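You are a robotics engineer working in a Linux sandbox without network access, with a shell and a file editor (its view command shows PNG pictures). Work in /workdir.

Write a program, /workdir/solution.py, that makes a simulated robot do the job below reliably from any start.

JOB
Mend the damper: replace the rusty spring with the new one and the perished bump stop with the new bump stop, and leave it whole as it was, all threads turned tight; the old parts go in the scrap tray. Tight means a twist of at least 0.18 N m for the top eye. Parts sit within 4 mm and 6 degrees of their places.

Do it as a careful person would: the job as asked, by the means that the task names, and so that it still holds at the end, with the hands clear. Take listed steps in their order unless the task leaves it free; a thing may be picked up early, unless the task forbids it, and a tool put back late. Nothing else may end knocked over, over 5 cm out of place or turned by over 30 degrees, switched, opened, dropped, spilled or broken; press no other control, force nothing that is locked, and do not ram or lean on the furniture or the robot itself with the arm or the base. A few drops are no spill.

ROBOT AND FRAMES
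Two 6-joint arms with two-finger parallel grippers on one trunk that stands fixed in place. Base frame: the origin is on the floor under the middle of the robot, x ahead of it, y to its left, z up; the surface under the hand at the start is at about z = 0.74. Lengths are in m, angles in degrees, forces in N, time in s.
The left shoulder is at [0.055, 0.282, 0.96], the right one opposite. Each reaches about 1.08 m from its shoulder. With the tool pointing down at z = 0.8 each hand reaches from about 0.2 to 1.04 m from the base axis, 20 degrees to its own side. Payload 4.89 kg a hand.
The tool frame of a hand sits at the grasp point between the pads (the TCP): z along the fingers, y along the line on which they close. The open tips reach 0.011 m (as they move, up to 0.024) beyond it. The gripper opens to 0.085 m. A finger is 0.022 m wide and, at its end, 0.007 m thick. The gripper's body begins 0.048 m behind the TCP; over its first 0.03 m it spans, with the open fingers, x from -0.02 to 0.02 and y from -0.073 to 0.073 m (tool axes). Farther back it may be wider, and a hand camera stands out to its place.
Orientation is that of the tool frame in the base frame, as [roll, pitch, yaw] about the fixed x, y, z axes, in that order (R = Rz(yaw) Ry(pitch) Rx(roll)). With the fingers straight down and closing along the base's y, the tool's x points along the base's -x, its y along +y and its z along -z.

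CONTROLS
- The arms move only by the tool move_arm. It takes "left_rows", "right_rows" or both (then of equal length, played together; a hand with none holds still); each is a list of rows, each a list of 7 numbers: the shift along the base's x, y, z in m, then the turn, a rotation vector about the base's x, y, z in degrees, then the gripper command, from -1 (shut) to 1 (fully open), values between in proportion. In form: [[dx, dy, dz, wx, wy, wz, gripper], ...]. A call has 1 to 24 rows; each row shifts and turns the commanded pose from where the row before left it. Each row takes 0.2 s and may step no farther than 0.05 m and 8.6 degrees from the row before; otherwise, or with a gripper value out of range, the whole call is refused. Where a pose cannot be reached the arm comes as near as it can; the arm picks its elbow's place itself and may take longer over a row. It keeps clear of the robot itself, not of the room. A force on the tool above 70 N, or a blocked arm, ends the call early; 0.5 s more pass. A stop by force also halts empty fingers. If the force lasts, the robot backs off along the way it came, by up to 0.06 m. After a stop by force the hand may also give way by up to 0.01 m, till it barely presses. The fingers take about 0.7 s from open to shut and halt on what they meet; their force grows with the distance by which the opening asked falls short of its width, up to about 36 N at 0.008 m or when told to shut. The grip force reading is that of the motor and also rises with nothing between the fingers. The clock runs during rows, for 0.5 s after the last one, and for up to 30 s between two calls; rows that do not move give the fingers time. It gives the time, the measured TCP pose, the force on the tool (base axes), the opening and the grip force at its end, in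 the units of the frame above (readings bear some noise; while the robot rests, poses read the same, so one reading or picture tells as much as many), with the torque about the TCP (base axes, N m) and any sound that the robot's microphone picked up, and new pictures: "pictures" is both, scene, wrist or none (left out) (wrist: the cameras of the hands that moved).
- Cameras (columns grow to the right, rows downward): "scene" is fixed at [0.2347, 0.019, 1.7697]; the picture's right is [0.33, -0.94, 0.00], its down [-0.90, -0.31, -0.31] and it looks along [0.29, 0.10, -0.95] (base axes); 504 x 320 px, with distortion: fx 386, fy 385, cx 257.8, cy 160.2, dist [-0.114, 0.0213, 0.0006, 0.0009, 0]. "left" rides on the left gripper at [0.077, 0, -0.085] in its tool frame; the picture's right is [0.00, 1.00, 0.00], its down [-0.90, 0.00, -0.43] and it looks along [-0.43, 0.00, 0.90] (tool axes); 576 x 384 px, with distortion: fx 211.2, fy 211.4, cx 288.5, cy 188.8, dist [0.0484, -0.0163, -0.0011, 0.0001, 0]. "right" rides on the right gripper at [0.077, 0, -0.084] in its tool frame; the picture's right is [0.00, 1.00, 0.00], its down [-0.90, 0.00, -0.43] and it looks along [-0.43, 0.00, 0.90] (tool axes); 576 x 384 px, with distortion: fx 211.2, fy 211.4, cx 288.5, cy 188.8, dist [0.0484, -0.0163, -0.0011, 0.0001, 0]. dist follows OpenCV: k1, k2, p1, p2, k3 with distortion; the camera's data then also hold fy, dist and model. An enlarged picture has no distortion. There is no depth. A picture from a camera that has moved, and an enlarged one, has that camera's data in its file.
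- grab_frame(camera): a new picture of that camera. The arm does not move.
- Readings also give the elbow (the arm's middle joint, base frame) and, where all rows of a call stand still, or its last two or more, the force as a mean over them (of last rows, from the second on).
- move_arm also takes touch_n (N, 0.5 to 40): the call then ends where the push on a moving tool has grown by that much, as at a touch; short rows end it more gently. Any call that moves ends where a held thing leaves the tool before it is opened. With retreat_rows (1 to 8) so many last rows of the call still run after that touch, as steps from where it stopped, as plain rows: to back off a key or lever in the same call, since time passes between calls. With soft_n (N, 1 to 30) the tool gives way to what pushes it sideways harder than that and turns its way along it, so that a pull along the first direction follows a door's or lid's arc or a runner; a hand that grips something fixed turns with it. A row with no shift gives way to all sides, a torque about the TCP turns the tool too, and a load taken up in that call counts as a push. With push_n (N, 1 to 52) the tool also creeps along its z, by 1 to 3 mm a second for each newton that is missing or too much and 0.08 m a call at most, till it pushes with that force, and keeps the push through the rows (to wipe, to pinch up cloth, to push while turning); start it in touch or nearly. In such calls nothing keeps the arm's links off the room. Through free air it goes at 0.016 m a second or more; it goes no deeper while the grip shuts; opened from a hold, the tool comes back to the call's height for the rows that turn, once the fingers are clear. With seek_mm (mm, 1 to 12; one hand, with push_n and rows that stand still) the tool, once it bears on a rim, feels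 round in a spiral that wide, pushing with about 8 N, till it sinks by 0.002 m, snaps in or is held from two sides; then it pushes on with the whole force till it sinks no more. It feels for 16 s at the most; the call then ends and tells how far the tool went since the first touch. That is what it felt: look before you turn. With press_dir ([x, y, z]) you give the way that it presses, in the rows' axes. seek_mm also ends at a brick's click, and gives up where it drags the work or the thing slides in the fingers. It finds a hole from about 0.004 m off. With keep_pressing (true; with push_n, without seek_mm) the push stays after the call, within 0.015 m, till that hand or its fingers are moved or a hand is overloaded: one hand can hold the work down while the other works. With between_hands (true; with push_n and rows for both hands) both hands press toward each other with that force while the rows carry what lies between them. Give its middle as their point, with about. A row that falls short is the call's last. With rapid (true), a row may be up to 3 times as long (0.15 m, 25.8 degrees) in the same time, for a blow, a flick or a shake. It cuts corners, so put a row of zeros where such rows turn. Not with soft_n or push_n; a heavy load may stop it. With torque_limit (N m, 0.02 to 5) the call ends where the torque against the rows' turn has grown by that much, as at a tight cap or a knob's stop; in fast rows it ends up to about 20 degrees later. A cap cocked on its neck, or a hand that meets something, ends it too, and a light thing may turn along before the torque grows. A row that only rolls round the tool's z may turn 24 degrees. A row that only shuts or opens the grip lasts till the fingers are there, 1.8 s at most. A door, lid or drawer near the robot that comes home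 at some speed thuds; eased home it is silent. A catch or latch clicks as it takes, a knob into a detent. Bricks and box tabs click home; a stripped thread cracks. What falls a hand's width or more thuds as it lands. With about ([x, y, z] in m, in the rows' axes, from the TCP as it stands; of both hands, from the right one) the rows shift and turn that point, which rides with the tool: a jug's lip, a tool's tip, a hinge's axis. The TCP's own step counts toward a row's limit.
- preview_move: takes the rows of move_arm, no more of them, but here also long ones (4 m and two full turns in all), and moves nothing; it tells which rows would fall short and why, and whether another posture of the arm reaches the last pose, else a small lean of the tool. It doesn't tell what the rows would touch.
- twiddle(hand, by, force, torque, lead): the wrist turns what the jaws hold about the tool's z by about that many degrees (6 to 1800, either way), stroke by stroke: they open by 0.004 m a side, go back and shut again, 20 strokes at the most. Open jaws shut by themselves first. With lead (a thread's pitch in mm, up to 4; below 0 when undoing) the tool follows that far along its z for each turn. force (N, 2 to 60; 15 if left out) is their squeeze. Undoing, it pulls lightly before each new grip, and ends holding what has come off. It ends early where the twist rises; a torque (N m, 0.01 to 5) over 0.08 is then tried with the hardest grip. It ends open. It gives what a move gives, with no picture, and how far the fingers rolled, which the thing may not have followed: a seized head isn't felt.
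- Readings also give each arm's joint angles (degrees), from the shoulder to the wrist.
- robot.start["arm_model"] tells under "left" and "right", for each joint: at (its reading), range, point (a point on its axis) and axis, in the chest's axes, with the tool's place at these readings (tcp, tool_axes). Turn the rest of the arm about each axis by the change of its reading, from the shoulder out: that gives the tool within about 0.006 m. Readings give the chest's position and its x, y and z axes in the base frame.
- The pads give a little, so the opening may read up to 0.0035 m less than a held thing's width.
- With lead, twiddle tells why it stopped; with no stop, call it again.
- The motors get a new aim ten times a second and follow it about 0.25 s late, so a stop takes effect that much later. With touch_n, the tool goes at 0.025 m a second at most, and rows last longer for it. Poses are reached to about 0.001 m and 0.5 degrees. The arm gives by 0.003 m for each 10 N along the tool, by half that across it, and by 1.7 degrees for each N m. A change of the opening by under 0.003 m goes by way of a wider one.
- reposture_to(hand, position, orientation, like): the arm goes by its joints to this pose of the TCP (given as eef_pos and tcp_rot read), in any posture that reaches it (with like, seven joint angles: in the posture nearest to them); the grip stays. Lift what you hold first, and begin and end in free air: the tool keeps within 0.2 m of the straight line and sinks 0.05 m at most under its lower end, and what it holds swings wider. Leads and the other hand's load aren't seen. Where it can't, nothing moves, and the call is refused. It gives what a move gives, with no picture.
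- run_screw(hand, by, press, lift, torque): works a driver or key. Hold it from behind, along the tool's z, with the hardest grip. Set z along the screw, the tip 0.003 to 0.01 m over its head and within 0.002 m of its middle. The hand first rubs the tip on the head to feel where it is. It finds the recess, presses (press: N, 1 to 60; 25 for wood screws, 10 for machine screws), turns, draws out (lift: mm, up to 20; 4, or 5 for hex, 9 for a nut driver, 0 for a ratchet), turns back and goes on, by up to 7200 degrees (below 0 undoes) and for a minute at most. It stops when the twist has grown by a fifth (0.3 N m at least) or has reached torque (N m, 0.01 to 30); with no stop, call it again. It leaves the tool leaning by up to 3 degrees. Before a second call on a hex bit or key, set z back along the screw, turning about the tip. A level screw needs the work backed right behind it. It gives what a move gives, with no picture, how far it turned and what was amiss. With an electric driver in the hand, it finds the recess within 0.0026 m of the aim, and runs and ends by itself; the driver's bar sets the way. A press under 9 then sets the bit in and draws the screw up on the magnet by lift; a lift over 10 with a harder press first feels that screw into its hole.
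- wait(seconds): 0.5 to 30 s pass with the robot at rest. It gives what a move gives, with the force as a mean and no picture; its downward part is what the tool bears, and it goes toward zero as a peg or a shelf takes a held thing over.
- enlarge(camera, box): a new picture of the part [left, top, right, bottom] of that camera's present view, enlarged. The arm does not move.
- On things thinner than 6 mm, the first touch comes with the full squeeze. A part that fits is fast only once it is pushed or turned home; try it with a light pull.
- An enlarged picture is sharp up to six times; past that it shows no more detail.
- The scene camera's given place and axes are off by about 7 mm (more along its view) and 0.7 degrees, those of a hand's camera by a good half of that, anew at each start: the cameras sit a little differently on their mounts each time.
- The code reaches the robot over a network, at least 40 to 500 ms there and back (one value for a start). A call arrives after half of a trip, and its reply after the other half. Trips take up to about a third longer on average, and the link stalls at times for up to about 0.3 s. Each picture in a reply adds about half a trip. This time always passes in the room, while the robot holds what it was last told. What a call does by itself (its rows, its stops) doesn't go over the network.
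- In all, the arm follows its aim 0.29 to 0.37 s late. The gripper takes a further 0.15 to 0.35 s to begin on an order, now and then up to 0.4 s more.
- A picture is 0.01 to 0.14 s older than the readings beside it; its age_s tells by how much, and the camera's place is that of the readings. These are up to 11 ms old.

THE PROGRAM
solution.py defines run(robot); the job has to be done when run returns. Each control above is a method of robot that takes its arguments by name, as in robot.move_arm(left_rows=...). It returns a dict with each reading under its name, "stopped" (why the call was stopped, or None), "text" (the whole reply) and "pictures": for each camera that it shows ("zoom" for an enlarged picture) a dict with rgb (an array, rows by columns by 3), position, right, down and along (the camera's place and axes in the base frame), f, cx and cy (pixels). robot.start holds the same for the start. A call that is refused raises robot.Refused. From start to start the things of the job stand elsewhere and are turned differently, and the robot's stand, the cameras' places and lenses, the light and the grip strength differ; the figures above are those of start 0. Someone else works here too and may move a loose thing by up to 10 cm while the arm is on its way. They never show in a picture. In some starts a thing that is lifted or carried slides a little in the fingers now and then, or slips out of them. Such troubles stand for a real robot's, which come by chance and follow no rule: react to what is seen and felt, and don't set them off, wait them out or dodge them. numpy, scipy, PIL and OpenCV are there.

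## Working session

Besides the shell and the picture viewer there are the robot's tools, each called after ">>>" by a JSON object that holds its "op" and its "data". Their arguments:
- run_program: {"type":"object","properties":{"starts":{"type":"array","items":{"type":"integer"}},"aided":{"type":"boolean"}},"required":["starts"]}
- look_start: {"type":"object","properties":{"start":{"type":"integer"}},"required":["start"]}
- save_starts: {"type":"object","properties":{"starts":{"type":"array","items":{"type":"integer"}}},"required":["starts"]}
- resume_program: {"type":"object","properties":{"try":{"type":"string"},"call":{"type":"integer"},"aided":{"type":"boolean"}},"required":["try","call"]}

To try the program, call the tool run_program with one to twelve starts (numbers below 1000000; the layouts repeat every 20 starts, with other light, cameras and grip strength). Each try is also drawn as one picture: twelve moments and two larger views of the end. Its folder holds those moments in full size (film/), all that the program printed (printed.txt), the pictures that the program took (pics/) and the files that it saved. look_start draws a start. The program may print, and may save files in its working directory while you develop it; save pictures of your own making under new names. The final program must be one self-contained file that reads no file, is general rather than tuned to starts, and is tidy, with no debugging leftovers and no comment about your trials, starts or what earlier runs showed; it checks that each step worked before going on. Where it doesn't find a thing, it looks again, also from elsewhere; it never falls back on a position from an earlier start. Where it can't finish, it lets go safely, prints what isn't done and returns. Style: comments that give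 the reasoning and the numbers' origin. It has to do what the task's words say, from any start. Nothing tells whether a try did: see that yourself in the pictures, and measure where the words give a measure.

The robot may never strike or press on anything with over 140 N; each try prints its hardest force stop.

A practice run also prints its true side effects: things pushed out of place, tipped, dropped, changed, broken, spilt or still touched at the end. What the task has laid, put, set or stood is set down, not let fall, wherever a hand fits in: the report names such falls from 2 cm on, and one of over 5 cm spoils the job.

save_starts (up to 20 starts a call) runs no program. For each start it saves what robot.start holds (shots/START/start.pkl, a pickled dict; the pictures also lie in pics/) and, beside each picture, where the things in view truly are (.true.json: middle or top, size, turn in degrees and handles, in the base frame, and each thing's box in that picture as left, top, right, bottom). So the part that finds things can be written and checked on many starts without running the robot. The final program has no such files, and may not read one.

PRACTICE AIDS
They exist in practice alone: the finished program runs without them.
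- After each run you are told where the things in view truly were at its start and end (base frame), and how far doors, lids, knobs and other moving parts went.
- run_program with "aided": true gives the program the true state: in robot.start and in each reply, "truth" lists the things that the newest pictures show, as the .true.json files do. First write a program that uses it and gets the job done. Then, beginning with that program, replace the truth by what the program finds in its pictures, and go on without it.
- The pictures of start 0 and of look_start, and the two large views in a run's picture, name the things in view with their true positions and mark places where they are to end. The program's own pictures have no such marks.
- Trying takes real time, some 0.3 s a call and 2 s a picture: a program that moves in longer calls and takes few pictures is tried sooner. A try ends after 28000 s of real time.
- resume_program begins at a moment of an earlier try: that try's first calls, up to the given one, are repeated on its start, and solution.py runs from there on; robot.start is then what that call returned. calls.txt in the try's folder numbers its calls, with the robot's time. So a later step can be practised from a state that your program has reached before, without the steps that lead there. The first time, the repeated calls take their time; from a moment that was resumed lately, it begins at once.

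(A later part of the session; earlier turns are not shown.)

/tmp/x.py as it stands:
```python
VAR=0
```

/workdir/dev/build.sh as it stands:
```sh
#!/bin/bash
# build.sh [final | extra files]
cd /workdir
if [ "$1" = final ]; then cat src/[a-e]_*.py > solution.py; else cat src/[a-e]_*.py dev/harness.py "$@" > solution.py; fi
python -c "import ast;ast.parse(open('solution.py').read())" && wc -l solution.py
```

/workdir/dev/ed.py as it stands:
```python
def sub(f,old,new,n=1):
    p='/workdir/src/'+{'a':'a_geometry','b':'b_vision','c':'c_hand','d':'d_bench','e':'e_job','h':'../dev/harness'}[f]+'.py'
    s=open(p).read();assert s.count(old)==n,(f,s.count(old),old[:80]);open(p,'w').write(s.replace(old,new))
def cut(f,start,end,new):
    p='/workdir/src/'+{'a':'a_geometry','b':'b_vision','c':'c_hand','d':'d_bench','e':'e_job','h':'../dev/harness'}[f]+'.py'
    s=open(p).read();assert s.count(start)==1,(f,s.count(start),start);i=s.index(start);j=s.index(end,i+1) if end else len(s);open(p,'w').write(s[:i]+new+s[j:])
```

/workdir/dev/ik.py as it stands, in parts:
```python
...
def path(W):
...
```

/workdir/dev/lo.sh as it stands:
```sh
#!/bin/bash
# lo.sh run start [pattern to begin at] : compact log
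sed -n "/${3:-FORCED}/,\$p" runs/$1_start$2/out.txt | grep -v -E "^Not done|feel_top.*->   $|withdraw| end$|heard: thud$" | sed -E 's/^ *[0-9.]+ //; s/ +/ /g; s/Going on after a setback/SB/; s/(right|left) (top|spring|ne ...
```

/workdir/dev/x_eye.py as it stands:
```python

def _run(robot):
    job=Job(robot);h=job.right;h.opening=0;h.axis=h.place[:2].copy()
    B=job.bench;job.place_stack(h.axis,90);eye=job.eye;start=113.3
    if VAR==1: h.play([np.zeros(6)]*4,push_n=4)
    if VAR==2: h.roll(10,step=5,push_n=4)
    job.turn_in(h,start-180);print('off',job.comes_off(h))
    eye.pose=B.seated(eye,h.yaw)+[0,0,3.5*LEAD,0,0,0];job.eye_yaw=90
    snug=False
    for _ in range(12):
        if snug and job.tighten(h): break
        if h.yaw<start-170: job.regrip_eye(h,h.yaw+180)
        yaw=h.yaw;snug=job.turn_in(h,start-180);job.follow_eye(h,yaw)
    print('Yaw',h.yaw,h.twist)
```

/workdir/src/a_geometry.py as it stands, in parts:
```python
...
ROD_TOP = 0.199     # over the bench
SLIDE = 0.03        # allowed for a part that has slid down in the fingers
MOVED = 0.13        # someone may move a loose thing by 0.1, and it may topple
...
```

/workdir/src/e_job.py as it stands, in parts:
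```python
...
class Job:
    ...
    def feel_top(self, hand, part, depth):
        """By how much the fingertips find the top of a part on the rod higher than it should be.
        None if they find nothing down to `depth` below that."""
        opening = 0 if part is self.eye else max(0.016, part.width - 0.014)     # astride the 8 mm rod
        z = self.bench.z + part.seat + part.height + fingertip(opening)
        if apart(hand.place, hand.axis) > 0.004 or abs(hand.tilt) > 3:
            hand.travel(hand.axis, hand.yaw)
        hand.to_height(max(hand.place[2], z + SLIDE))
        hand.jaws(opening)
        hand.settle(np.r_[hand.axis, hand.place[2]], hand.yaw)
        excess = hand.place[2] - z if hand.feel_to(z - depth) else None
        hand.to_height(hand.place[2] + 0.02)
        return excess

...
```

```bash
cd /workdir; head -9 runs/033_start122/moves.txt | cut -c1-250; echo ...; tail -22 runs/033_start122/moves.txt | cut -c1-220;  echo "VAR=1" > /tmp/x.py; dev/build.sh /tmp/x.py dev/x_eye.py
```

```text
#1 r n12 d[0. 0. 0.] w[  -1.1    0.9 -179.9] g0 {'push_n': 4, 'torque_limit': 0.1} -> p[604.8 -64.1 965.5] r[180.0, -0.2, 113.5] F[0.7, -2.6, 3.0] T[0.02, -0.27, 0.0] w17.5 
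#2 r n1 d[0. 0. 5.] w[0. 0. 0.] g0  -> p[604.8 -64.2 965.5] r[-179.9, -0.4, 113.3] F[0.2, -2.6, -8.4] T[-0.14, -0.29, 0.0] w17.5 
#3 r n1 d[ 0.  0. -5.] w[0. 0. 0.] g0  -> p[604.9 -64.2 965.5] r[-179.9, -0.4, 113.3] F[-1.6, -3.6, 2.8] T[-0.2, -0.2, 0.02] w17.5 
#4 r n1 d[0. 0. 0.] w[0. 0. 0.] g45  -> p[604.8 -63.2 963.6] r[-179.9, -0.4, 113.3] F[0.2, -0.5, -0.2] T[0.01, 0.03, 0.0] w45.1 
#5 r n9 d[0. 0. 0.] w[  0.8  -1.  180. ] g45  -> p[604.5 -63.4 964.4] r[179.8, 0.0, -66.5] F[0.2, 0.5, 0.4] T[0.01, 0.02, 0.01] w45.1 
#6 r n2 d[-0.5  0.7  1.5] w[ 0.1 -0.2 -0.2] g45  -> p[603.8 -62.2 966. ] r[-179.6, 0.3, -66.6] F[0.1, -0.1, 0.1] T[-0.02, -0.05, 0.04] w45.1 
#7 r n1 d[ 0.1 -0.4 -0.1] w[-0.3  0.2 -0.1] g45  -> p[604.  -62.1 966.2] r[179.9, 0.0, -66.6] F[0.2, 0.4, -0.1] T[-0.01, 0.01, -0.03] w45.1 
#8 r n1 d[ 0.  -0.4 -0.2] w[ 0.  -0.1 -0.1] g45  -> p[603.9 -63.3 965.9] r[179.8, 0.0, -66.6] F[-0.6, 0.1, -0.2] T[0.02, -0.03, 0.01] w45.1 
#9 r n1 d[ 0.1  0.4 -0. ] w[ 0.1 -0.1 -0.1] g45  -> p[603.9 -63.4 965.1] r[-179.7, -0.2, -67.1] F[0.5, 0.1, 0.2] T[0.0, 0.01, -0.02] w45.1 
...
#40 r n12 d[0. 0. 0.] w[   0.2    0.4 -179.7] g0 {'push_n': 4, 'torque_limit': 0.1} -> p[605.9 -67.  962.2] r[180.0, 0.3, 113.3] F[4.3, -12.8, 4.2] T[-0.19, 0.09, 0.02] w17.8 
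#41 r n1 d[0. 0. 0.] w[0. 0. 0.] g45  -> p[605.9 -67.2 962.2] r[-180.0, 0.3, 113.1] F[-1.2, -1.0, -1.1] T[-0.01, -0.01, -0.01] w45.4 
#42 r n9 d[0. 0. 0.] w[ -0.4   0.9 180.2] g45  -> p[603.9 -62.3 960.3] r[179.9, -0.8, -66.4] F[-0.1, 0.4, 0.1] T[-0.01, -0.03, 0.01] w45.4 
#43 r n2 d[ 0.1 -0.4  1.8] w[ 0.8  0.2 -0.3] g45  -> p[603.9 -62.5 962.5] r[179.8, 0.3, -66.5] F[0.3, 0.6, -0.2] T[0.01, 0.0, -0.03] w45.4 
#44 r n1 d[0. 0. 0.] w[0. 0. 0.] g0  -> p[604.  -62.4 962.5] r[179.8, 0.3, -66.5] F[0.5, 0.1, -0.9] T[-0.09, -0.01, 0.0] w17.4 
#45 r n12 d[0. 0. 0.] w[  -1.     0.6 -180.2] g0 {'push_n': 4, 'torque_limit': 0.1} -> p[606.1 -67.4 961.7] r[179.9, 0.2, 113.0] F[3.8, -10.2, 4.8] T[-0.15, -0.19, 0.07] w17.4 
#46 r n1 d[0. 0. 0.] w[0. 0. 0.] g45  -> p[606.1 -67.5 961.7] r[179.9, 0.2, 112.7] F[0.2, 0.2, -0.8] T[-0.01, 0.02, -0.02] w45.2 
#47 r n9 d[0. 0. 0.] w[ -0.5   0.5 180.3] g45  -> p[603.9 -62.3 960.3] r[-179.3, -0.7, -66.5] F[-0.2, -0.3, 0.2] T[0.02, -0.02, -0.01] w45.2 
#48 r n2 d[ 0.1 -0.4  1.2] w[ 0.4  0.9 -0.5] g45  -> p[604.  -63.3 961. ] r[179.8, -0.3, -67.0] F[-0.5, -0.1, 0.1] T[-0.04, 0.01, 0.03] w45.2 
#49 r n1 d[0.  0.4 0.4] w[ 0.2 -0.   0. ] g45  -> p[604.  -63.4 961.1] r[-180.0, 0.2, -67.0] F[0.0, -0.3, 0.8] T[-0.01, -0.01, 0.01] w45.2 
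#50 r n1 d[0.  0.5 0.3] w[-0.1 -0.1  0. ] g45  -> p[604.1 -62.5 961.3] r[179.9, 0.1, -67.0] F[0.4, 0.4, 0.4] T[0.02, -0.02, 0.0] w45.2 
#51 r n1 d[0. 0. 0.] w[0. 0. 0.] g0  -> p[604.1 -62.5 961.3] r[-180.0, 0.2, -67.0] F[-0.5, 0.3, -0.3] T[0.03, 0.03, -0.03] w17.7 
#52 r n12 d[0. 0. 0.] w[  -0.2    0.6 -179.7] g0 {'push_n': 4, 'torque_limit': 0.1} -> p[604.8 -62.1 961.6] r[-180.0, 0.2, -82.0] F[2.0, 1.9, 0.3] T[-0.01, -0.09, -0.11] w17.7 stopped in row 3 (right hand): the torque gr
#53 r n1 d[0. 0. 0.] w[-0.   0.  -2.5] g0  -> p[604.8 -62.1 961.6] r[180.0, 0.2, -83.3] F[-0.3, -0.4, -0.1] T[0.01, 0.0, 0.14] w17.7 
#54 r n1 d[0. 0. 0.] w[-0.   0.  -2.5] g0  -> p[604.9 -62.1 961.6] r[-180.0, 0.2, -85.8] F[-0.1, 1.6, 0.1] T[0.1, 0.01, 0.11] w17.7 
#55 r n1 d[0. 0. 0.] w[-0.   0.  -2.5] g0  -> p[605.1 -62.1 961.6] r[-180.0, 0.2, -88.3] F[0.6, 0.9, -0.1] T[0.01, -0.03, 0.16] w17.7 
#56 r n1 d[0. 0. 0.] w[-0.   0.  -2.5] g0  -> p[605.2 -62.1 961.6] r[-180.0, 0.2, -90.8] F[1.0, -1.8, 1.3] T[0.24, 0.17, 0.1] w17.7 
#57 r n1 d[0. 0. 0.] w[ 0.   0.  -2.5] g0  -> p[605.3 -62.1 961.6] r[-180.0, 0.2, -93.2] F[0.6, 0.1, 0.4] T[-0.29, -0.13, 0.21] w17.7 
#58 r n1 d[0. 0. 0.] w[ 0.   0.  -2.5] g0  -> p[605.2 -62.4 961.2] r[-180.0, 0.2, -95.6] F[4.9, -1.5, 0.3] T[-0.09, 0.23, 0.23] w17.7 
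#59 r n1 d[0. 0. 0.] w[ 0.   0.  -2.5] g0  -> p[605.3 -62.4 961.2] r[-179.9, 0.2, -97.9] F[4.6, -0.3, 0.7] T[0.13, 0.34, 0.14] w17.7 
#60 r n1 d[0. 0. 0.] w[ 0.   0.  -2.5] g0  -> p[605.4 -62.4 961.2] r[-179.9, 0.3, -100.6] F[7.1, 1.2, -0.2] T[-0.14, 0.17, 0.29] w17.8 
#61 r n1 d[0. 0. 0.] w[ 0.   0.  -2.5] g0  -> p[605.5 -62.5 961.2] r[180.0, 0.3, -102.8] F[4.6, 1.3, 0.1] T[-0.24, -0.21, 0.42] w17.8 
1641 solution.py
```

>>> {"op": "resume_program", "data": {"try": "032_start122", "call": 394}}

```text
start 122: the program ran to its end; ended at 906 s after 58 calls; force stops 0; side effects: dp eye is still touched; picture: runs/034_start122/film.png
truly, at the start (base frame, m): new bump stop middle [0.473, -0.26, 0.75], turned -21.0 degrees; new spring middle [0.495, -0.149, 0.799], turned 111.0 degrees; blue shroud middle [0.605, -0.065, 0.893], turned -90.0 degrees; top eye middle [0.605, -0.065, 0.952], turned -90.0 degrees; rusty spring middle [0.605, -0.065, 0.861], turned -90.0 degrees; scrap top [0.547, 0.072, 0.744], turned -75.0 degrees; rubber bush middle [0.525, -0.405, 0.751], turned -90.0 degrees; rubber bush middle [0.583, -0.405, 0.751], turned -90.0 degrees; scrap tray middle [0.547, 0.072, 0.755], turned -75.0 degrees; wheel bearing middle [0.645, -0.4, 0.745], turned -90.0 degrees; rubber bush middle [0.525, -0.465, 0.751], turned -90.0 degrees; rubber bush middle [0.583, -0.465, 0.751], turned -90.0 degrees; spacer tube middle [0.645, -0.465, 0.757], turned -90.0 degrees
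truly, at the end (base frame, m): new spring middle [0.605, -0.064, 0.861], turned -116.0 degrees; blue shroud middle [0.606, -0.064, 0.893], turned -179.0 degrees; top eye middle [0.605, -0.065, 0.952], turned 76.0 degrees; rusty spring middle [0.523, 0.072, 0.761], turned 106.0 degrees; perished bump stop middle [0.615, 0.093, 0.754], turned -29.0 degrees; scrap top [0.547, 0.072, 0.744], turned -75.0 degrees; scrap tray middle [0.547, 0.072, 0.755], turned -75.0 degrees; damper leaflet middle [0.875, -0.143, 0.873], turned -98.0 degrees; head nut middle [0.54, 0.44, 0.749], turned -90.0 degrees; head nut middle [0.54, 0.39, 0.749], turned -90.0 degrees; head nut middle [0.54, 0.34, 0.749], turned -90.0 degrees; head nut middle [0.54, 0.29, 0.749], turned -90.0 degrees; hollow dowel middle [0.605, 0.425, 0.748], turned -90.0 degrees; plug cap middle [0.605, 0.3, 0.764], turned -90.0 degrees; spark plug middle [0.685, 0.405, 0.794], turned -90.0 degrees; reed valve middle [0.685, 0.335, 0.771], turned -90.0 degrees
off False
Yaw 75.79965093450403 0.36
```

```bash
cd /workdir; cat > /tmp/x.py <<'E'

def _run(robot):
    r=robot.grab_frame(camera='right');cv2.imwrite('a.png',r['pictures']['right']['rgb'][...,::-1])
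    print([ (t['name'],t['centre'],t['tilt']) for t in r['truth'] if t['name'] in('blue shroud','spring guide')],robot.start['right_eef_pos'],robot.start['right_force'],robot.start['right_grip_width'],file=sys.stderr)
    print('T',[ (t['name'],t['centre'],t['tilt']) for t in r['truth'] if t['name'] in('blue shroud','spring guide')],robot.start['right_eef_pos'],robot.start['right_force'],robot.start['right_grip_width'])
E
dev/build.sh /tmp/x.py
```

```text
1631 solution.py
```

>>> {"op": "resume_program", "data": {"try": "032_start131", "call": 572, "aided": true}}

```text
start 131: the program ran to its end; ended at 1240 s after 1 calls; force stops 0; side effects: dp shroud is still touched; picture: runs/035_start131/film.png
truly, at the start (base frame, m): new bump stop middle [0.466, -0.17, 0.75], turned -140.0 degrees; new spring middle [0.525, -0.181, 0.799], turned 179.0 degrees; blue shroud middle [0.605, -0.115, 0.893], turned -90.0 degrees; top eye middle [0.605, -0.115, 0.952], turned -90.0 degrees; rusty spring middle [0.605, -0.115, 0.861], turned -90.0 degrees; scrap top [0.52, 0.057, 0.744], turned -84.0 degrees; rubber bush middle [0.525, -0.455, 0.751], turned -90.0 degrees; rubber bush middle [0.583, -0.455, 0.751], turned -90.0 degrees
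truly, at the end (base frame, m): new bump stop middle [0.605, -0.115, 0.885], turned -54.0 degrees; new spring middle [0.605, -0.115, 0.861], turned -46.0 degrees; blue shroud middle [0.605, -0.114, 0.893], turned -160.0 degrees; top eye middle [0.605, -0.254, 0.761], turned 90.0 degrees; rusty spring middle [0.498, 0.059, 0.761], turned 97.0 degrees; perished bump stop middle [0.591, 0.066, 0.754], turned -39.0 degrees; scrap top [0.52, 0.057, 0.744], turned -84.0 degrees; scrap tray middle [0.52, 0.057, 0.755], turned -84.0 degrees; damper leaflet middle [0.883, -0.027, 0.873], turned -96.0 degrees; head nut middle [0.54, 0.39, 0.749], turned -90.0 degrees; head nut middle [0.54, 0.34, 0.749], turned -90.0 degrees; head nut middle [0.54, 0.29, 0.749], turned -90.0 degrees; hollow dowel middle [0.605, 0.375, 0.748], turned -90.0 degrees; head nut middle [0.54, 0.24, 0.749], turned -90.0 degrees; rubber bush middle [0.583, -0.455, 0.751], turned -90.0 degrees; wheel bearing middle [0.645, -0.45, 0.745], turned -90.0 degrees
[('blue shroud', [0.605, -0.114, 0.893], 1)] [0.6042, -0.1124, 0.9515] [3.3, -0.5, 0.4] 0.0396
T [('blue shroud', [0.605, -0.114, 0.893], 1)] [0.6042, -0.1124, 0.9515] [3.3, -0.5, 0.4] 0.0396
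```

```bash
cd /workdir; cat > /tmp/p.py <<'E'
import sys;sys.path.insert(0,'dev')
from ed import *
sub('a','''SLIDE = 0.03        # allowed for a part that has slid down in the fingers''','''SLIDE = 0.045       # the deepest grip, and so the farthest that a part can slide down in the fingers''')
sub('e','''max(hand.place[2], z + SLIDE))''','''max(hand.place[2], z + 0.03))''')
E
python /tmp/p.py; dev/build.sh; dev/lo.sh 032 125 "move right new bump stop" | grep -v "^#[0-9]* >> the" | head -60; dev/lo.sh 032 127 "slipped" | head -24; grep -h -E "thread_on" runs/032*/out.txt | awk '{ for(i=1;i<=NF;i++) if($i=="->") {v=$(i+1); if (v>0.002 && $5!="top") print} }' | cut -c1-100
```

```text
1626 solution.py
#255 > move right new bump stop
#260 search right new bump stop -> True err [ 1. -0.5 0. ] rest [0. 0.] tilt 0 q 0.92@0 0.78@90 0.78@90 
#261 choose right new bump stop -> G([750.2 35.3 767.9] y-45 t-15 o44 d-15 p0) 
#276 take right new bump stop -> w 0.0203 
#277 choose right new bump stop -> G([ 455.9 -266.5 767.9] y90 t-15 o40 d0 p1) 
#279 >> heard: thud | stopped in row 8 (right hand): the held thing left the tool
SB: the new bump stop slipped out of the fingers.
#293 candidates new bump stop -> [] true [0.43, 0.069, 0.75] 
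#297 candidates new bump stop -> [] true [0.43, 0.069, 0.75] 
#301 candidates new bump stop -> [] true [0.43, 0.069, 0.75] 
#305 candidates new bump stop -> [[430, 69, 4, 90, 0]] true [0.43, 0.069, 0.75] 
#309 search right new bump stop -> True err [ 0.2 -0.2 0.9] rest [90. 0.] tilt 90 q 0.94@90 0.86@90 0.82@0 
#309 recover right new bump stop -> False 
#313 search right new bump stop -> True err [ 0.2 -0.3 0.9] rest [90. 0.] tilt 90 q 0.93@90 0.86@90 0.82@90 
#314 choose right new bump stop -> G([434.2 68.9 765.9] y2 t0 o44 d0 p0) 
#327 take right new bump stop -> w 0.0206 
#328 choose right new bump stop -> G([ 452.1 -268.5 765.9] y165 t0 o40 d0 p1) 
#342 search right new bump stop -> True err [-0.2 -0.1 0.9] rest [90. 0.] tilt 90 q 0.92@90 0.86@90 0.83@90 
#346 search right new bump stop -> True err [-0.5 -0.1 0.9] rest [90. 0.] tilt 90 q 0.92@90 0.87@90 0.83@90 
#347 choose right new bump stop -> G([ 447.8 -266.6 768.2] y-14 t30 o44 d-60 p0) 
#363 take right new bump stop -> w 0.0203 
#364 choose right new bump stop -> G([ 493.7 -247.4 760. ] y135 t-60 o40 d0 p1) 
#381 search right new bump stop -> True err [ 0.7 -0.6 0. ] rest [0. 0.] tilt 0 q 0.96@0 0.83@180 0.82@90 
#385 search right new bump stop -> True err [ 0.9 -0.7 0. ] rest [0. 0.] tilt 0 q 0.96@0 0.82@90 0.82@90 
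#386 choose right new bump stop -> G([ 507.9 -259.7 766. ] y45 t0 o44 d0 p1) 
#401 take right new bump stop -> w 0.0206 
#408 thread_on right new bump stop 90 -> -0.0005 xy [-1.3 -0.4] 
#414 feel_top right new bump stop 0.0070 -> 0.0004 
#414 > move right new spring
#418 search right new spring -> True err [ 0.1 -1.1 0. ] rest [0. 0.] tilt 0 q 0.95@0 0.33@90 0.33@90 
#419 choose right new spring -> G([ 640.1 -194.1 838. ] y-45 t0 o57 d0 p1) 
#436 take right new spring -> w 0.0339 
#443 thread_on right new spring 90 -> -0.0003 xy [-0.7 0.2] 
#449 feel_top right new spring 0.0070 -> 0.0002 
#449 > move right spring guide
#453 search right spring guide -> True err [ 0.2 -0.4 0.5] rest [0. 0.] tilt 0 q 0.94@0 0.77@53 0.77@53 
#454 choose right spring guide -> G([ 546.2 -130.4 771. ] y-45 t0 o58 d0 p1) 
#468 take right spring guide -> w 0.0363 
#476 thread_on right spring guide 90 -> 0.0004 xy [-1.5 -1.4] 
#484 feel_top right spring guide 0.0070 -> 0.0002 
#484 > move right shroud
#488 search right shroud -> True err [ 0.9 -0.1 -0.2] rest [0. 0.] tilt 0 q 0.83@0 0.35@90 0.34@90 
#489 choose right shroud -> G([527.9 -16.1 796. ] y-45 t0 o66 d0 p1) 
#495 MOVED blue shroud [0.527, -0.016, 0.779] [0.479, -0.054, 0.779] tilt 0
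#496 in_place shroud -> False err [51.9 39.9 -0.2] rest [0. 0.] tilt 0 
SB: the shroud is no longer where it was.
#503 confirm right shroud -> False err [51.9 39.9 -0.2] rest [0. 0.] tilt 0 q 0.40@90 0.00@0 -0.03@90 
#507 candidates shroud -> [[476, -57, 0, 0, 0]] true [0.476, -0.056, 0.779] 
#511 search right shroud -> True err [ 0.5 -0.8 -0.2] rest [0. 0.] tilt 0 q 0.82@0 0.34@90 0.33@90 
#512 choose right shroud -> G([476.5 -56.8 796. ] y45 t0 o66 d0 p1) 
#526 take right shroud -> w 0.0438 
#535 thread_on right shroud 90 -> -0.0003 xy [-0.8 -0.8] 
#543 feel_top right shroud 0.0070 -> 0.0001 
#543 > move right top eye
#547 search right top eye -> True err [ 0.7 0. -0. ] rest [0. 0.] tilt 0 yaw 0.9 q 0.80@0 0.74@0 0.51@94 
#548 choose right top eye -> G([ 728.7 -141. 770. ] y-89 t0 o45 d0 p1) 
#565 take right top eye -> w 0.0178 
#571 thread_on right top eye 113.3433 0 -> 0.0061 xy [-0.4 -0.9] 
#619 turn_in right -66.6567 -> True yaw -65.4 T -0.08 z 0.9612 
#629 tighten right -> True yaw -89.4 T 0.38 
SB: the top eye slipped out of the fingers.
#132 candidates top eye -> [[617, -203, 42, 94, 90]] true [0.617, -0.202, 0.75] 
#136 search right top eye -> True err [ 0.4 -0.4 0.4] rest [94. 90.] tilt 94 yaw 87.8 q 0.69@94 0.60@86 0.60@86 
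#136 recover right top eye -> False 
#140 search right top eye -> True err [ 0.2 -0.3 0.4] rest [94. 90.] tilt 94 yaw 88.0 q 0.69@94 0.60@86 0.60@86 
#141 choose right top eye -> G([ 627.5 -201.3 768.1] y-49 t-30 o76 d-30 p0) 
#154 MOVED top eye [0.617, -0.202, 0.75] [0.623, -0.196, 0.75] tilt 94
#155 take right top eye -> w 0.0421 
#156 choose right top eye -> G([ 456.9 -224.3 768.1] y90 t-30 o72 d0 p1) 
#172 search right top eye -> True err [ 0.4 -1. 0.4] rest [94. 90.] tilt 94 yaw 88.6 q 0.61@94 0.61@94 0.57@86 
#172 > move right shroud
#181 take right shroud -> w 0.0435 
#182 choose right shroud -> G([ 690.3 -155.3 795.9] y90 t0 o60 d0 p1) 
#198 search right shroud -> True err [ 0.5 -0.3 -0.3] rest [0. 0.] tilt 0 q 0.91@0 0.38@90 0.37@90 
#198 > move right spring guide
#209 take right spring guide -> w 0.0357 
#210 choose right spring guide -> G([ 650.3 -260.3 770.9] y90 t0 o52 d0 p1) 
#223 search right spring guide -> True err [-0.1 -0.5 0.4] rest [0. 0.] tilt 0 q 0.94@0 0.76@53 0.76@53 
#223 > move left rusty spring
#235 take left rusty spring -> w 0.0347 
#236 choose left rusty spring -> G([556.5 139.3 772.2] y4 t25 o51 d0 p1) 
#252 search left rusty spring -> True err [2.3 0.7 0.3] rest [90. 0.] tilt 90 q 0.81@90 0.81@90 0.69@77 
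#252 > move left old bump stop
#261 take left old bump stop -> w 0.0222 
1238.9 #572   thread_on right shroud 90 -> 0.0419 xy [-2.2  1.9] 
```

>>> {"op": "run_program", "data": {"starts": [132,133,134,135,136,137,138,139,140,141,142,143], "aided": true}}

```text
start 132: the program ran to its end; ended at 923 s after 487 calls; force stops 0; side effects: none; picture: runs/036_start132/film.png
truly, at the start (base frame, m): new bump stop middle [0.743, -0.043, 0.75], turned -98.0 degrees; new spring middle [0.471, -0.123, 0.799], turned -50.0 degrees; blue shroud middle [0.605, -0.065, 0.893], turned -90.0 degrees; top eye middle [0.605, -0.065, 0.952], turned -90.0 degrees; rusty spring middle [0.605, -0.065, 0.861], turned -90.0 degrees; scrap top [0.673, 0.088, 0.744], turned -115.0 degrees
truly, at the end (base frame, m): new bump stop middle [0.605, -0.065, 0.885], turned -82.0 degrees; new spring middle [0.606, -0.065, 0.861], turned 89.0 degrees; spring guide middle [0.605, -0.064, 0.92], turned -178.0 degrees; blue shroud middle [0.606, -0.065, 0.893], turned 179.0 degrees; top eye middle [0.605, -0.065, 0.952], turned -89.0 degrees; rusty spring middle [0.652, 0.104, 0.761], turned 65.0 degrees; perished bump stop middle [0.736, 0.06, 0.754], turned -160.0 degrees; scrap top [0.673, 0.088, 0.744], turned -115.0 degrees; rubber bush middle [0.525, -0.465, 0.751], turned -90.0 degrees; rubber bush middle [0.525, -0.405, 0.751], turned -90.0 degrees; head nut middle [0.54, 0.44, 0.749], turned -90.0 degrees; head nut middle [0.54, 0.39, 0.749], turned -90.0 degrees; head nut middle [0.54, 0.34, 0.749], turned -90.0 degrees; rubber bush middle [0.583, -0.465, 0.751], turned -90.0 degrees; rubber bush middle [0.583, -0.405, 0.751], turned -90.0 degrees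; wheel hub middle [0.575, -0.595, 0.768], turned -90.0 degrees
The damper is mended and the old parts are in the tray.

start 133: the program ran to its end; ended at 872 s after 475 calls; force stops 0; side effects: none; picture: runs/036_start133/film.png
truly, at the start (base frame, m): new bump stop middle [0.656, -0.171, 0.75], turned -24.0 degrees; new spring middle [0.592, 0.069, 0.799], turned -126.0 degrees; blue shroud middle [0.655, 0.035, 0.893], turned -90.0 degrees; top eye middle [0.655, 0.035, 0.952], turned -90.0 degrees; rusty spring middle [0.655, 0.035, 0.861], turned -90.0 degrees; scrap top [0.691, 0.2, 0.744], turned -67.0 degrees; head nut middle [0.59, 0.39, 0.749], turned -90.0 degrees; plug cap middle [0.655, 0.4, 0.764], turned -90.0 degrees; scrap tray middle [0.691, 0.2, 0.755], turned -67.0 degrees
truly, at the end (base frame, m): new spring middle [0.654, 0.035, 0.861], turned 19.0 degrees; blue shroud middle [0.655, 0.035, 0.893], turned -168.0 degrees; top eye middle [0.655, 0.035, 0.952], turned 90.0 degrees; rusty spring middle [0.668, 0.186, 0.761], turned 112.0 degrees; perished bump stop middle [0.755, 0.226, 0.754], turned -23.0 degrees; scrap top [0.691, 0.2, 0.744], turned -67.0 degrees; head nut middle [0.59, 0.44, 0.749], turned -90.0 degrees; rubber bush middle [0.575, -0.365, 0.751], turned -90.0 degrees; head nut middle [0.59, 0.49, 0.749], turned -90.0 degrees; head nut middle [0.59, 0.39, 0.749], turned -90.0 degrees; head nut middle [0.59, 0.54, 0.749], turned -90.0 degrees; wheel hub middle [0.625, -0.495, 0.768], turned -90.0 degrees; rubber bush middle [0.575, -0.305, 0.751], turned -90.0 degrees; plug cap middle [0.655, 0.4, 0.764], turned -90.0 degrees; rubber bush middle [0.633, -0.365, 0.751], turned -90.0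 degrees; hollow dowel middle [0.655, 0.465, 0.748], turned -90.0 degrees
The damper is mended and the old parts are in the tray.

start 134: the program ran to its end; ended at 999 s after 538 calls; force stops 0; side effects: none; picture: runs/036_start134/film.png
truly, at the start (base frame, m): new bump stop middle [0.669, -0.076, 0.75], turned 108.0 degrees; new spring middle [0.613, 0.007, 0.799], turned -96.0 degrees; blue shroud middle [0.555, 0.035, 0.893], turned -90.0 degrees; top eye middle [0.555, 0.035, 0.952], turned -90.0 degrees; rusty spring middle [0.555, 0.035, 0.861], turned -90.0 degrees; scrap top [0.555, 0.21, 0.744], turned -71.0 degrees; plug cap middle [0.555, 0.4, 0.764], turned -90.0 degrees; scrap tray middle [0.555, 0.21, 0.755], turned -71.0 degrees; head nut middle [0.49, 0.39, 0.749], turned -90.0 degrees; head nut middle [0.49, 0.44, 0.749], turned -90.0 degrees; reed valve middle [0.635, 0.435, 0.771], turned -90.0 degrees; hollow dowel middle [0.555, 0.465, 0.748], turned -90.0 degrees
truly, at the end (base frame, m): new bump stop middle [0.555, 0.035, 0.885], turned 166.0 degrees; new spring middle [0.555, 0.034, 0.861], turned 89.0 degrees; blue shroud middle [0.555, 0.035, 0.893], turned -180.0 degrees; top eye middle [0.555, 0.035, 0.952], turned -89.0 degrees; rusty spring middle [0.556, 0.206, 0.761], turned 109.0 degrees; perished bump stop middle [0.63, 0.238, 0.754], turned -26.0 degrees; scrap top [0.555, 0.21, 0.744], turned -71.0 degrees; head nut middle [0.49, 0.44, 0.749], turned -90.0 degrees; head nut middle [0.49, 0.49, 0.749], turned -90.0 degrees; wheel hub middle [0.525, -0.495, 0.768], turned -90.0 degrees; rubber bush middle [0.475, -0.365, 0.751], turned -90.0 degrees; head nut middle [0.49, 0.39, 0.749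], turned -90.0 degrees; head nut middle [0.49, 0.54, 0.749], turned -90.0 degrees; plug cap middle [0.555, 0.4, 0.764], turned -90.0 degrees; rubber bush middle [0.475, -0.305, 0.751], turned -90.0 degrees; rubber bush middle [0.533, -0.365, 0.751], turned -90.0 degrees
The damper is mended and the old parts are in the tray.

start 135: the program ran to its end; ended at 880 s after 474 calls; force stops 0; side effects: none; picture: runs/036_start135/film.png
truly, at the start (base frame, m): new bump stop middle [0.487, -0.165, 0.75], turned 89.0 degrees; new spring middle [0.505, -0.073, 0.799], turned -135.0 degrees; blue shroud middle [0.555, 0.035, 0.893], turned -90.0 degrees; top eye middle [0.555, 0.035, 0.952], turned -90.0 degrees; rusty spring middle [0.555, 0.035, 0.861], turned -90.0 degrees; scrap top [0.537, 0.244, 0.744], turned -112.0 degrees
truly, at the end (base frame, m): new bump stop middle [0.555, 0.034, 0.885], turned 133.0 degrees; new spring middle [0.556, 0.035, 0.861], turned -1.0 degrees; spring guide middle [0.555, 0.035, 0.92], turned -174.0 degrees; blue shroud middle [0.555, 0.034, 0.893], turned -176.0 degrees; top eye middle [0.555, 0.035, 0.952], turned 91.0 degrees; rusty spring middle [0.519, 0.258, 0.761], turned 68.0 degrees; perished bump stop middle [0.602, 0.218, 0.754], turned -158.0 degrees; scrap top [0.537, 0.244, 0.744], turned -112.0 degrees; head nut middle [0.49, 0.44, 0.749], turned -90.0 degrees; head nut middle [0.49, 0.49, 0.749], turned -90.0 degrees; wheel hub middle [0.525, -0.495, 0.768], turned -90.0 degrees; rubber bush middle [0.475, -0.365, 0.751], turned -90.0 degrees; head nut middle [0.49, 0.39, 0.749], turned -90.0 degrees; head nut middle [0.49, 0.54, 0.749], turned -90.0 degrees; plug cap middle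 [0.555, 0.4, 0.764], turned -90.0 degrees; rubber bush middle [0.475, -0.305, 0.751], turned -90.0 degrees
The damper is mended and the old parts are in the tray.

start 136: the program ran to its end; ended at 1006 s after 488 calls; force stops 0; side effects: none; picture: runs/036_start136/film.png
truly, at the start (base frame, m): new bump stop middle [0.571, -0.181, 0.75], turned -117.0 degrees; new spring middle [0.652, -0.042, 0.799], turned 147.0 degrees; blue shroud middle [0.555, 0.035, 0.893], turned -90.0 degrees; top eye middle [0.555, 0.035, 0.952], turned -90.0 degrees; rusty spring middle [0.555, 0.035, 0.861], turned -90.0 degrees; scrap top [0.441, 0.191, 0.744], turned -84.0 degrees; plug cap middle [0.555, 0.4, 0.764], turned -90.0 degrees; scrap tray middle [0.441, 0.191, 0.755], turned -84.0 degrees
truly, at the end (base frame, m): new bump stop middle [0.555, 0.035, 0.885], turned -67.0 degrees; new spring middle [0.556, 0.036, 0.861], turned -79.0 degrees; spring guide middle [0.555, 0.035, 0.92], turned 180.0 degrees; blue shroud middle [0.555, 0.036, 0.893], turned 179.0 degrees; top eye middle [0.555, 0.035, 0.952], turned -91.0 degrees; rusty spring middle [0.415, 0.193, 0.761], turned 96.0 degrees; perished bump stop middle [0.511, 0.198, 0.754], turned -40.0 degrees; scrap top [0.441, 0.191, 0.744], turned -84.0 degrees; head nut middle [0.49, 0.44, 0.749], turned -90.0 degrees; head nut middle [0.49, 0.49, 0.749], turned -90.0 degrees; wheel hub middle [0.525, -0.495, 0.768], turned -90.0 degrees; rubber bush middle [0.475, -0.365, 0.751], turned -90.0 degrees; head nut middle [0.49, 0.39, 0.749], turned -90.0 degrees; head nut middle [0.49, 0.54, 0.749], turned -90.0 degrees; plug cap middle [0.555, 0.4, 0.764], turned -90.0 degrees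; rubber bush middle [0.475, -0.305, 0.751], turned -90.0 degrees
The damper is mended and the old parts are in the tray.

start 137: the program ran to its end; ended at 1036 s after 538 calls; force stops 0; side effects: none; picture: runs/036_start137/film.png
truly, at the start (base frame, m): new bump stop middle [0.47, -0.047, 0.75], turned 40.0 degrees; new spring middle [0.563, -0.17, 0.799], turned -179.0 degrees; blue shroud middle [0.555, -0.065, 0.893], turned -90.0 degrees; top eye middle [0.555, -0.065, 0.952], turned -90.0 degrees; rusty spring middle [0.555, -0.065, 0.861], turned -90.0 degrees; scrap top [0.506, 0.114, 0.744], turned -108.0 degrees; plug cap middle [0.555, 0.3, 0.764], turned -90.0 degrees; scrap tray middle [0.506, 0.114, 0.755], turned -108.0 degrees
truly, at the end (base frame, m): new bump stop middle [0.555, -0.064, 0.885], turned 113.0 degrees; new spring middle [0.555, -0.065, 0.861], turned -157.0 degrees; spring guide middle [0.555, -0.065, 0.92], turned -169.0 degrees; blue shroud middle [0.554, -0.065, 0.893], turned -179.0 degrees; top eye middle [0.555, -0.065, 0.952], turned -90.0 degrees; rusty spring middle [0.483, 0.126, 0.761], turned 72.0 degrees; perished bump stop middle [0.572, 0.093, 0.754], turned -153.0 degrees; scrap top [0.506, 0.114, 0.744], turned -108.0 degrees; rubber bush middle [0.475, -0.465, 0.751], turned -90.0 degrees; rubber bush middle [0.475, -0.405, 0.751], turned -90.0 degrees; head nut middle [0.49, 0.44, 0.749], turned -90.0 degrees; head nut middle [0.49, 0.39, 0.749], turned -90.0 degrees; rubber bush middle [0.533, -0.465, 0.751], turned -90.0 degrees; rubber bush middle [0.533, -0.405, 0.751], turned -90.0 degrees; head nut middle [0.49, 0.34, 0.749], turned -90.0 degrees; wheel hub middle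 [0.525, -0.595, 0.768], turned -90.0 degrees
the new spring slipped out of the fingers.
The damper is mended and the old parts are in the tray.

start 138: the program ran to its end; ended at 1054 s after 518 calls; force stops 0; side effects: none; picture: runs/036_start138/film.png
truly, at the start (base frame, m): new bump stop middle [0.564, -0.141, 0.75], turned -89.0 degrees; new spring middle [0.666, -0.159, 0.799], turned -153.0 degrees; blue shroud middle [0.605, -0.015, 0.893], turned -90.0 degrees; top eye middle [0.605, -0.015, 0.952], turned -90.0 degrees; rusty spring middle [0.605, -0.015, 0.861], turned -90.0 degrees; scrap top [0.586, 0.187, 0.744], turned -110.0 degrees; scrap tray middle [0.586, 0.187, 0.755], turned -110.0 degrees; plug cap middle [0.605, 0.35, 0.764], turned -90.0 degrees; head nut middle [0.54, 0.34, 0.749], turned -90.0 degrees
truly, at the end (base frame, m): new bump stop middle [0.604, -0.015, 0.885], turned -44.0 degrees; new spring middle [0.605, -0.014, 0.861], turned -19.0 degrees; spring guide middle [0.605, -0.015, 0.92], turned -171.0 degrees; blue shroud middle [0.605, -0.016, 0.893], turned 91.0 degrees; top eye middle [0.605, -0.015, 0.952], turned 91.0 degrees; rusty spring middle [0.564, 0.201, 0.761], turned 70.0 degrees; perished bump stop middle [0.652, 0.163, 0.754], turned -155.0 degrees; scrap top [0.586, 0.187, 0.744], turned -110.0 degrees; rubber bush middle [0.525, -0.415, 0.751], turned -90.0 degrees; head nut middle [0.54, 0.44, 0.749], turned -90.0 degrees; head nut middle [0.54, 0.49, 0.749], turned -90.0 degrees; rubber bush middle [0.525, -0.355, 0.751], turned -90.0 degrees; head nut middle [0.54, 0.39, 0.749], turned -90.0 degrees; wheel hub middle [0.575, -0.545, 0.768], turned -90.0 degrees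; head nut middle [0.54, 0.34, 0.749], turned -90.0 degrees; rubber bush middle [0.583, -0.415, 0.751], turned -90.0 degrees
the shroud is no longer where it was.
The damper is mended and the old parts are in the tray.

start 139: the program ran to its end; ended at 1021 s after 461 calls; force stops 0; side effects: none; picture: runs/036_start139/film.png
truly, at the start (base frame, m): new bump stop middle [0.446, -0.145, 0.75], turned -47.0 degrees; new spring middle [0.605, -0.132, 0.799], turned -26.0 degrees; blue shroud middle [0.605, -0.015, 0.893], turned -90.0 degrees; top eye middle [0.605, -0.015, 0.952], turned -90.0 degrees; rusty spring middle [0.605, -0.015, 0.861], turned -90.0 degrees; scrap top [0.637, 0.14, 0.744], turned -80.0 degrees
truly, at the end (base frame, m): new spring middle [0.606, -0.015, 0.861], turned 108.0 degrees; blue shroud middle [0.606, -0.015, 0.893], turned 179.0 degrees; top eye middle [0.605, -0.015, 0.952], turned -90.0 degrees; rusty spring middle [0.613, 0.14, 0.761], turned 100.0 degrees; perished bump stop middle [0.708, 0.151, 0.754], turned -36.0 degrees; scrap top [0.637, 0.14, 0.744], turned -80.0 degrees; rubber bush middle [0.525, -0.415, 0.751], turned -90.0 degrees; head nut middle [0.54, 0.44, 0.749], turned -90.0 degrees; head nut middle [0.54, 0.49, 0.749], turned -90.0 degrees; rubber bush middle [0.525, -0.355, 0.751], turned -90.0 degrees; head nut middle [0.54, 0.39, 0.749], turned -90.0 degrees; wheel hub middle [0.575, -0.545, 0.768], turned -90.0 degrees; head nut middle [0.54, 0.34, 0.749], turned -90.0 degrees; rubber bush middle [0.583, -0.415, 0.751], turned -90.0 degrees; rubber bush middle [0.583, -0.355, 0.751], turned -90.0 degrees; hollow dowel middle [0.605, 0.475, 0.748], turned -90.0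 degrees
The damper is mended and the old parts are in the tray.

start 140: the program ran to its end; ended at 1060 s after 552 calls; force stops 0; side effects: none; picture: runs/036_start140/film.png
truly, at the start (base frame, m): new bump stop middle [0.585, -0.142, 0.75], turned -4.0 degrees; new spring middle [0.49, 0.062, 0.799], turned 68.0 degrees; blue shroud middle [0.555, 0.085, 0.893], turned -90.0 degrees; top eye middle [0.555, 0.085, 0.952], turned -90.0 degrees; rusty spring middle [0.555, 0.085, 0.861], turned -90.0 degrees; scrap top [0.546, 0.274, 0.744], turned -52.0 degrees
truly, at the end (base frame, m): blue shroud middle [0.554, 0.084, 0.893], turned -177.0 degrees; top eye middle [0.555, 0.085, 0.952], turned -91.0 degrees; rusty spring middle [0.525, 0.264, 0.761], turned 128.0 degrees; perished bump stop middle [0.602, 0.318, 0.754], turned -7.0 degrees; scrap top [0.546, 0.274, 0.744], turned -52.0 degrees; head nut middle [0.49, 0.44, 0.749], turned -90.0 degrees; head nut middle [0.49, 0.49, 0.749], turned -90.0 degrees; wheel hub middle [0.525, -0.445, 0.768], turned -90.0 degrees; head nut middle [0.49, 0.54, 0.749], turned -90.0 degrees; plug cap middle [0.555, 0.45, 0.764], turned -90.0 degrees; rubber bush middle [0.475, -0.315, 0.751], turned -90.0 degrees; head nut middle [0.49, 0.59, 0.749], turned -90.0 degrees; hollow dowel middle [0.555, 0.515, 0.748], turned -90.0 degrees; sprocket middle [0.525, -0.61, 0.761], turned -70.0 degrees; rubber bush middle [0.533, -0.315, 0.751], turned -90.0 degrees; hollow dowel middle [0.555, 0.575, 0.748], turned -90.0 degrees
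the spring guide slipped out of the fingers.
the spring guide slipped out of the fingers.
The damper is mended and the old parts are in the tray.

start 141: the program ran to its end; ended at 871 s after 430 calls; force stops 0; side effects: none; picture: runs/036_start141/film.png
truly, at the start (base frame, m): new bump stop middle [0.45, -0.007, 0.75], turned -125.0 degrees; new spring middle [0.658, -0.013, 0.799], turned -31.0 degrees; blue shroud middle [0.555, -0.065, 0.893], turned -90.0 degrees; top eye middle [0.555, -0.065, 0.952], turned -90.0 degrees; rusty spring middle [0.555, -0.065, 0.861], turned -90.0 degrees; scrap top [0.524, 0.112, 0.744], turned -87.0 degrees
truly, at the end (base frame, m): new bump stop middle [0.555, -0.065, 0.885], turned 24.0 degrees; new spring middle [0.658, -0.013, 0.799], turned -31.0 degrees; spring guide middle [0.456, -0.18, 0.748], turned 49.0 degrees; blue shroud middle [0.632, -0.286, 0.779], turned 48.0 degrees; top eye middle [0.555, -0.206, 0.761], turned 90.0 degrees; rusty spring middle [0.5, 0.114, 0.761], turned 93.0 degrees; perished bump stop middle [0.593, 0.114, 0.754], turned -42.0 degrees; scrap top [0.524, 0.112, 0.744], turned -87.0 degrees; rubber bush middle [0.475, -0.465, 0.751], turned -90.0 degrees; rubber bush middle [0.475, -0.405, 0.751], turned -90.0 degrees; head nut middle [0.49, 0.44, 0.749], turned -90.0 degrees; head nut middle [0.49, 0.39, 0.749], turned -90.0 degrees; rubber bush middle [0.533, -0.465, 0.751], turned -90.0 degrees; head nut middle [0.49, 0.34, 0.749], turned -90.0 degrees; rubber bush middle [0.533, -0.405, 0.751], turned -90.0 degrees; wheel hub middle [0.525, -0.595, 0.768], turned -90.0 degrees
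Stopped: the new spring is not to be found.
Not done: fit the new spring; fit the spring guide; fit the shroud; screw the top eye tight; check the tray.

start 142: the program ran to its end; ended at 1050 s after 574 calls; force stops 0; side effects: none; picture: runs/036_start142/film.png
truly, at the start (base frame, m): new bump stop middle [0.473, -0.261, 0.75], turned -21.0 degrees; new spring middle [0.495, -0.149, 0.799], turned 111.0 degrees; blue shroud middle [0.605, -0.065, 0.893], turned -90.0 degrees; top eye middle [0.605, -0.065, 0.952], turned -90.0 degrees; rusty spring middle [0.605, -0.065, 0.861], turned -90.0 degrees; scrap top [0.547, 0.072, 0.744], turned -75.0 degrees
truly, at the end (base frame, m): new spring middle [0.605, -0.065, 0.861], turned -118.0 degrees; blue shroud middle [0.605, -0.064, 0.893], turned -172.0 degrees; top eye middle [0.605, -0.065, 0.952], turned 89.0 degrees; rusty spring middle [0.522, 0.069, 0.761], turned 106.0 degrees; perished bump stop middle [0.616, 0.089, 0.754], turned -29.0 degrees; scrap top [0.547, 0.072, 0.744], turned -75.0 degrees; rubber bush middle [0.525, -0.465, 0.751], turned -90.0 degrees; rubber bush middle [0.525, -0.405, 0.751], turned -90.0 degrees; head nut middle [0.54, 0.44, 0.749], turned -90.0 degrees; head nut middle [0.54, 0.39, 0.749], turned -90.0 degrees; head nut middle [0.54, 0.34, 0.749], turned -90.0 degrees; rubber bush middle [0.583, -0.465, 0.751], turned -90.0 degrees; rubber bush middle [0.583, -0.405, 0.751], turned -90.0 degrees; wheel hub middle [0.575, -0.595, 0.768], turned -90.0 degrees; head nut middle [0.54, 0.29, 0.749], turned -90.0 degrees; hollow dowel middle [0.605, 0.425, 0.748], turned -90.0 degrees
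the top eye slipped out of the fingers.
The damper is mended and the old parts are in the tray.

start 143: the program ran to its end; ended at 939 s after 495 calls; force stops 0; side effects: none; picture: runs/036_start143/film.png
truly, at the start (base frame, m): new bump stop middle [0.72, -0.17, 0.75], turned 72.0 degrees; new spring middle [0.657, -0.217, 0.799], turned 131.0 degrees; blue shroud middle [0.605, -0.115, 0.893], turned -90.0 degrees; top eye middle [0.605, -0.115, 0.952], turned -90.0 degrees; rusty spring middle [0.605, -0.115, 0.861], turned -90.0 degrees; scrap top [0.593, 0.078, 0.744], turned -66.0 degrees; plug cap middle [0.605, 0.25, 0.764], turned -90.0 degrees; head nut middle [0.54, 0.24, 0.749], turned -90.0 degrees; scrap tray middle [0.593, 0.078, 0.755], turned -66.0 degrees; head nut middle [0.54, 0.29, 0.749], turned -90.0 degrees; reed valve middle [0.685, 0.285, 0.771], turned -90.0 degrees
truly, at the end (base frame, m): new bump stop middle [0.605, -0.116, 0.885], turned -139.0 degrees; new spring middle [0.605, -0.116, 0.861], turned -111.0 degrees; blue shroud middle [0.604, -0.116, 0.893], turned 180.0 degrees; top eye middle [0.605, -0.115, 0.952], turned 91.0 degrees; rusty spring middle [0.569, 0.072, 0.761], turned 114.0 degrees; perished bump stop middle [0.658, 0.106, 0.754], turned -40.0 degrees; scrap top [0.593, 0.078, 0.744], turned -66.0 degrees; rubber bush middle [0.525, -0.455, 0.751], turned -90.0 degrees; rubber bush middle [0.525, -0.515, 0.751], turned -90.0 degrees; head nut middle [0.54, 0.39, 0.749], turned -90.0 degrees; head nut middle [0.54, 0.34, 0.749], turned -90.0 degrees; rubber bush middle [0.583, -0.455, 0.751], turned -90.0 degrees; rubber bush middle [0.583, -0.515, 0.751], turned -90.0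 degrees; head nut middle [0.54, 0.29, 0.749], turned -90.0 degrees; hollow dowel middle [0.605, 0.375, 0.748], turned -90.0 degrees; wheel hub middle [0.575, -0.645, 0.768], turned -90.0 degrees
The damper is mended and the old parts are in the tray.
```

```bash
cd /workdir; dev/lo.sh 036 141 "survey" | grep -E "spring|survey|doubt" | grep -v "guide\|rusty" | head -30
```

```text
#0 > survey 
#50 candidates new spring 0.4500 0.4500 -> [[184, -191, 90, 90, 0], [706, -426, 127, 77, 0]] true [0.658, -0.013, 0.799] 
#280 > move right new spring
#284 confirm right new spring -> False err [-473.5 -177.9 -41.4] rest [90. 0.] tilt 0 q 0.60@77 0.60@77 0.59@77 
#288 candidates new spring -> [[181, -266, 90, 90, 0], [182, -22, 88, 90, 0], [48, -424, 0, 0, 0], [185, -63, 273, 77, 0]] true [0.658, -0.013, 0.799]
#292 confirm right new spring -> False err [-477.2 -253.2 -41.4] rest [90. 0.] tilt 0 q 0.48@90 0.48@90 0.48@90 
#296 confirm right new spring -> False err [-476.5 -9.4 -41.4] rest [90. 0.] tilt 0 q 0.41@77 0.41@77 0.40@77 
#300 confirm right new spring -> False err [-610. -411.1 0.2] rest [0. 0.] tilt 0 q 0.17@0 0.15@77 0.14@90 
#304 candidates new spring -> [[180, -178, 90, 90, 0], [198, -145, 0, 0, 0], [192, 113, 0, 0, 0]] true [0.658, -0.013, 0.799] 
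#308 confirm right new spring -> False err [-477.7 -164.9 -41.4] rest [90. 0.] tilt 0 q 0.68@90 0.68@90 0.68@90 
#312 confirm right new spring -> False err [-460. -131.6 0.2] rest [0. 0.] tilt 0 q 0.63@77 0.37@77 0.34@90 
#316 confirm right new spring -> False err [-465.8 126.4 0.2] rest [0. 0.] tilt 0 q 0.50@77 0.50@77 0.49@77 
#320 candidates new spring -> [[182, -357, 272, 77, 0]] true [0.658, -0.013, 0.799] 
#324 confirm right new spring -> False err [-475.6 -344.2 -28.6] rest [77. 0.] tilt 0 q 0.38@90 0.38@90 0.38@77 
#329 candidates new spring -> [[184, 301, 87, 77, 0], [184, 37, 90, 90, 0], [187, 12, 271, 77, 0]] true [0.658, -0.013, 0.799] 
#333 confirm right new spring -> False err [-473.9 314.5 -28.6] rest [77. 0.] tilt 0 q 0.58@77 0.58@77 0.57@77 
#338 confirm right new spring -> False err [-473.9 49.9 -41.4] rest [90. 0.] tilt 0 q 0.43@77 0.42@77 0.34@0 
#342 confirm right new spring -> False err [-471.2 24.9 -28.6] rest [77. 0.] tilt 0 q 0.40@77 0.39@77 0.39@77 
#346 candidates new spring -> [[702, -12, 2, 90, 0]] true [0.658, -0.013, 0.799] 
#350 confirm right new spring -> False err [ 44.5 1.4 -41.4] rest [90. 0.] tilt 0 q 0.31@77 0.00@0 -0.03@77 
#354 candidates new spring -> [[667, -411, 0, 0, 0], [689, -531, 0, 0, 0]] true [0.658, -0.013, 0.799] 
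#358 confirm right new spring -> False err [ 9.2 -397.8 0.2] rest [0. 0.] tilt 0 q 0.42@90 0.42@90 0.30@0 
#362 confirm right new spring -> False err [ 30.8 -517.8 0.2] rest [0. 0.] tilt 0 q 0.34@77 0.34@77 0.26@0 
#366 candidates new spring -> [[105, -525, 0, 0, 0]] true [0.658, -0.013, 0.799] 
#370 confirm right new spring -> False err [-552.7 -511.5 0.2] rest [0. 0.] tilt 0 q 0.16@77 0.13@90 0.13@90 
#375 candidates new spring -> [[691, -44, 134, 90, 0], [673, 256, 0, 0, 0], [675, 295, 86, 77, 0]] true [0.658, -0.013, 0.799] 
#380 confirm right new spring -> False err [ 33.4 -31.3 -41.4] rest [90. 0.] tilt 0 q 0.33@77 0.33@77 0.32@90 
#385 confirm right new spring -> False err [ 14.6 269. 0.2] rest [0. 0.] tilt 0 q 0.43@77 0.00@0 -0.03@90 
#389 confirm right new spring -> False err [ 17.3 308.4 -28.6] rest [77. 0.] tilt 0 q 0.18@0 0.16@90 0.16@90 
#394 candidates new spring -> [[520, -740, 0, 0, 0], [688, -528, 0, 0, 0]] true [0.658, -0.013, 0.799] 
```

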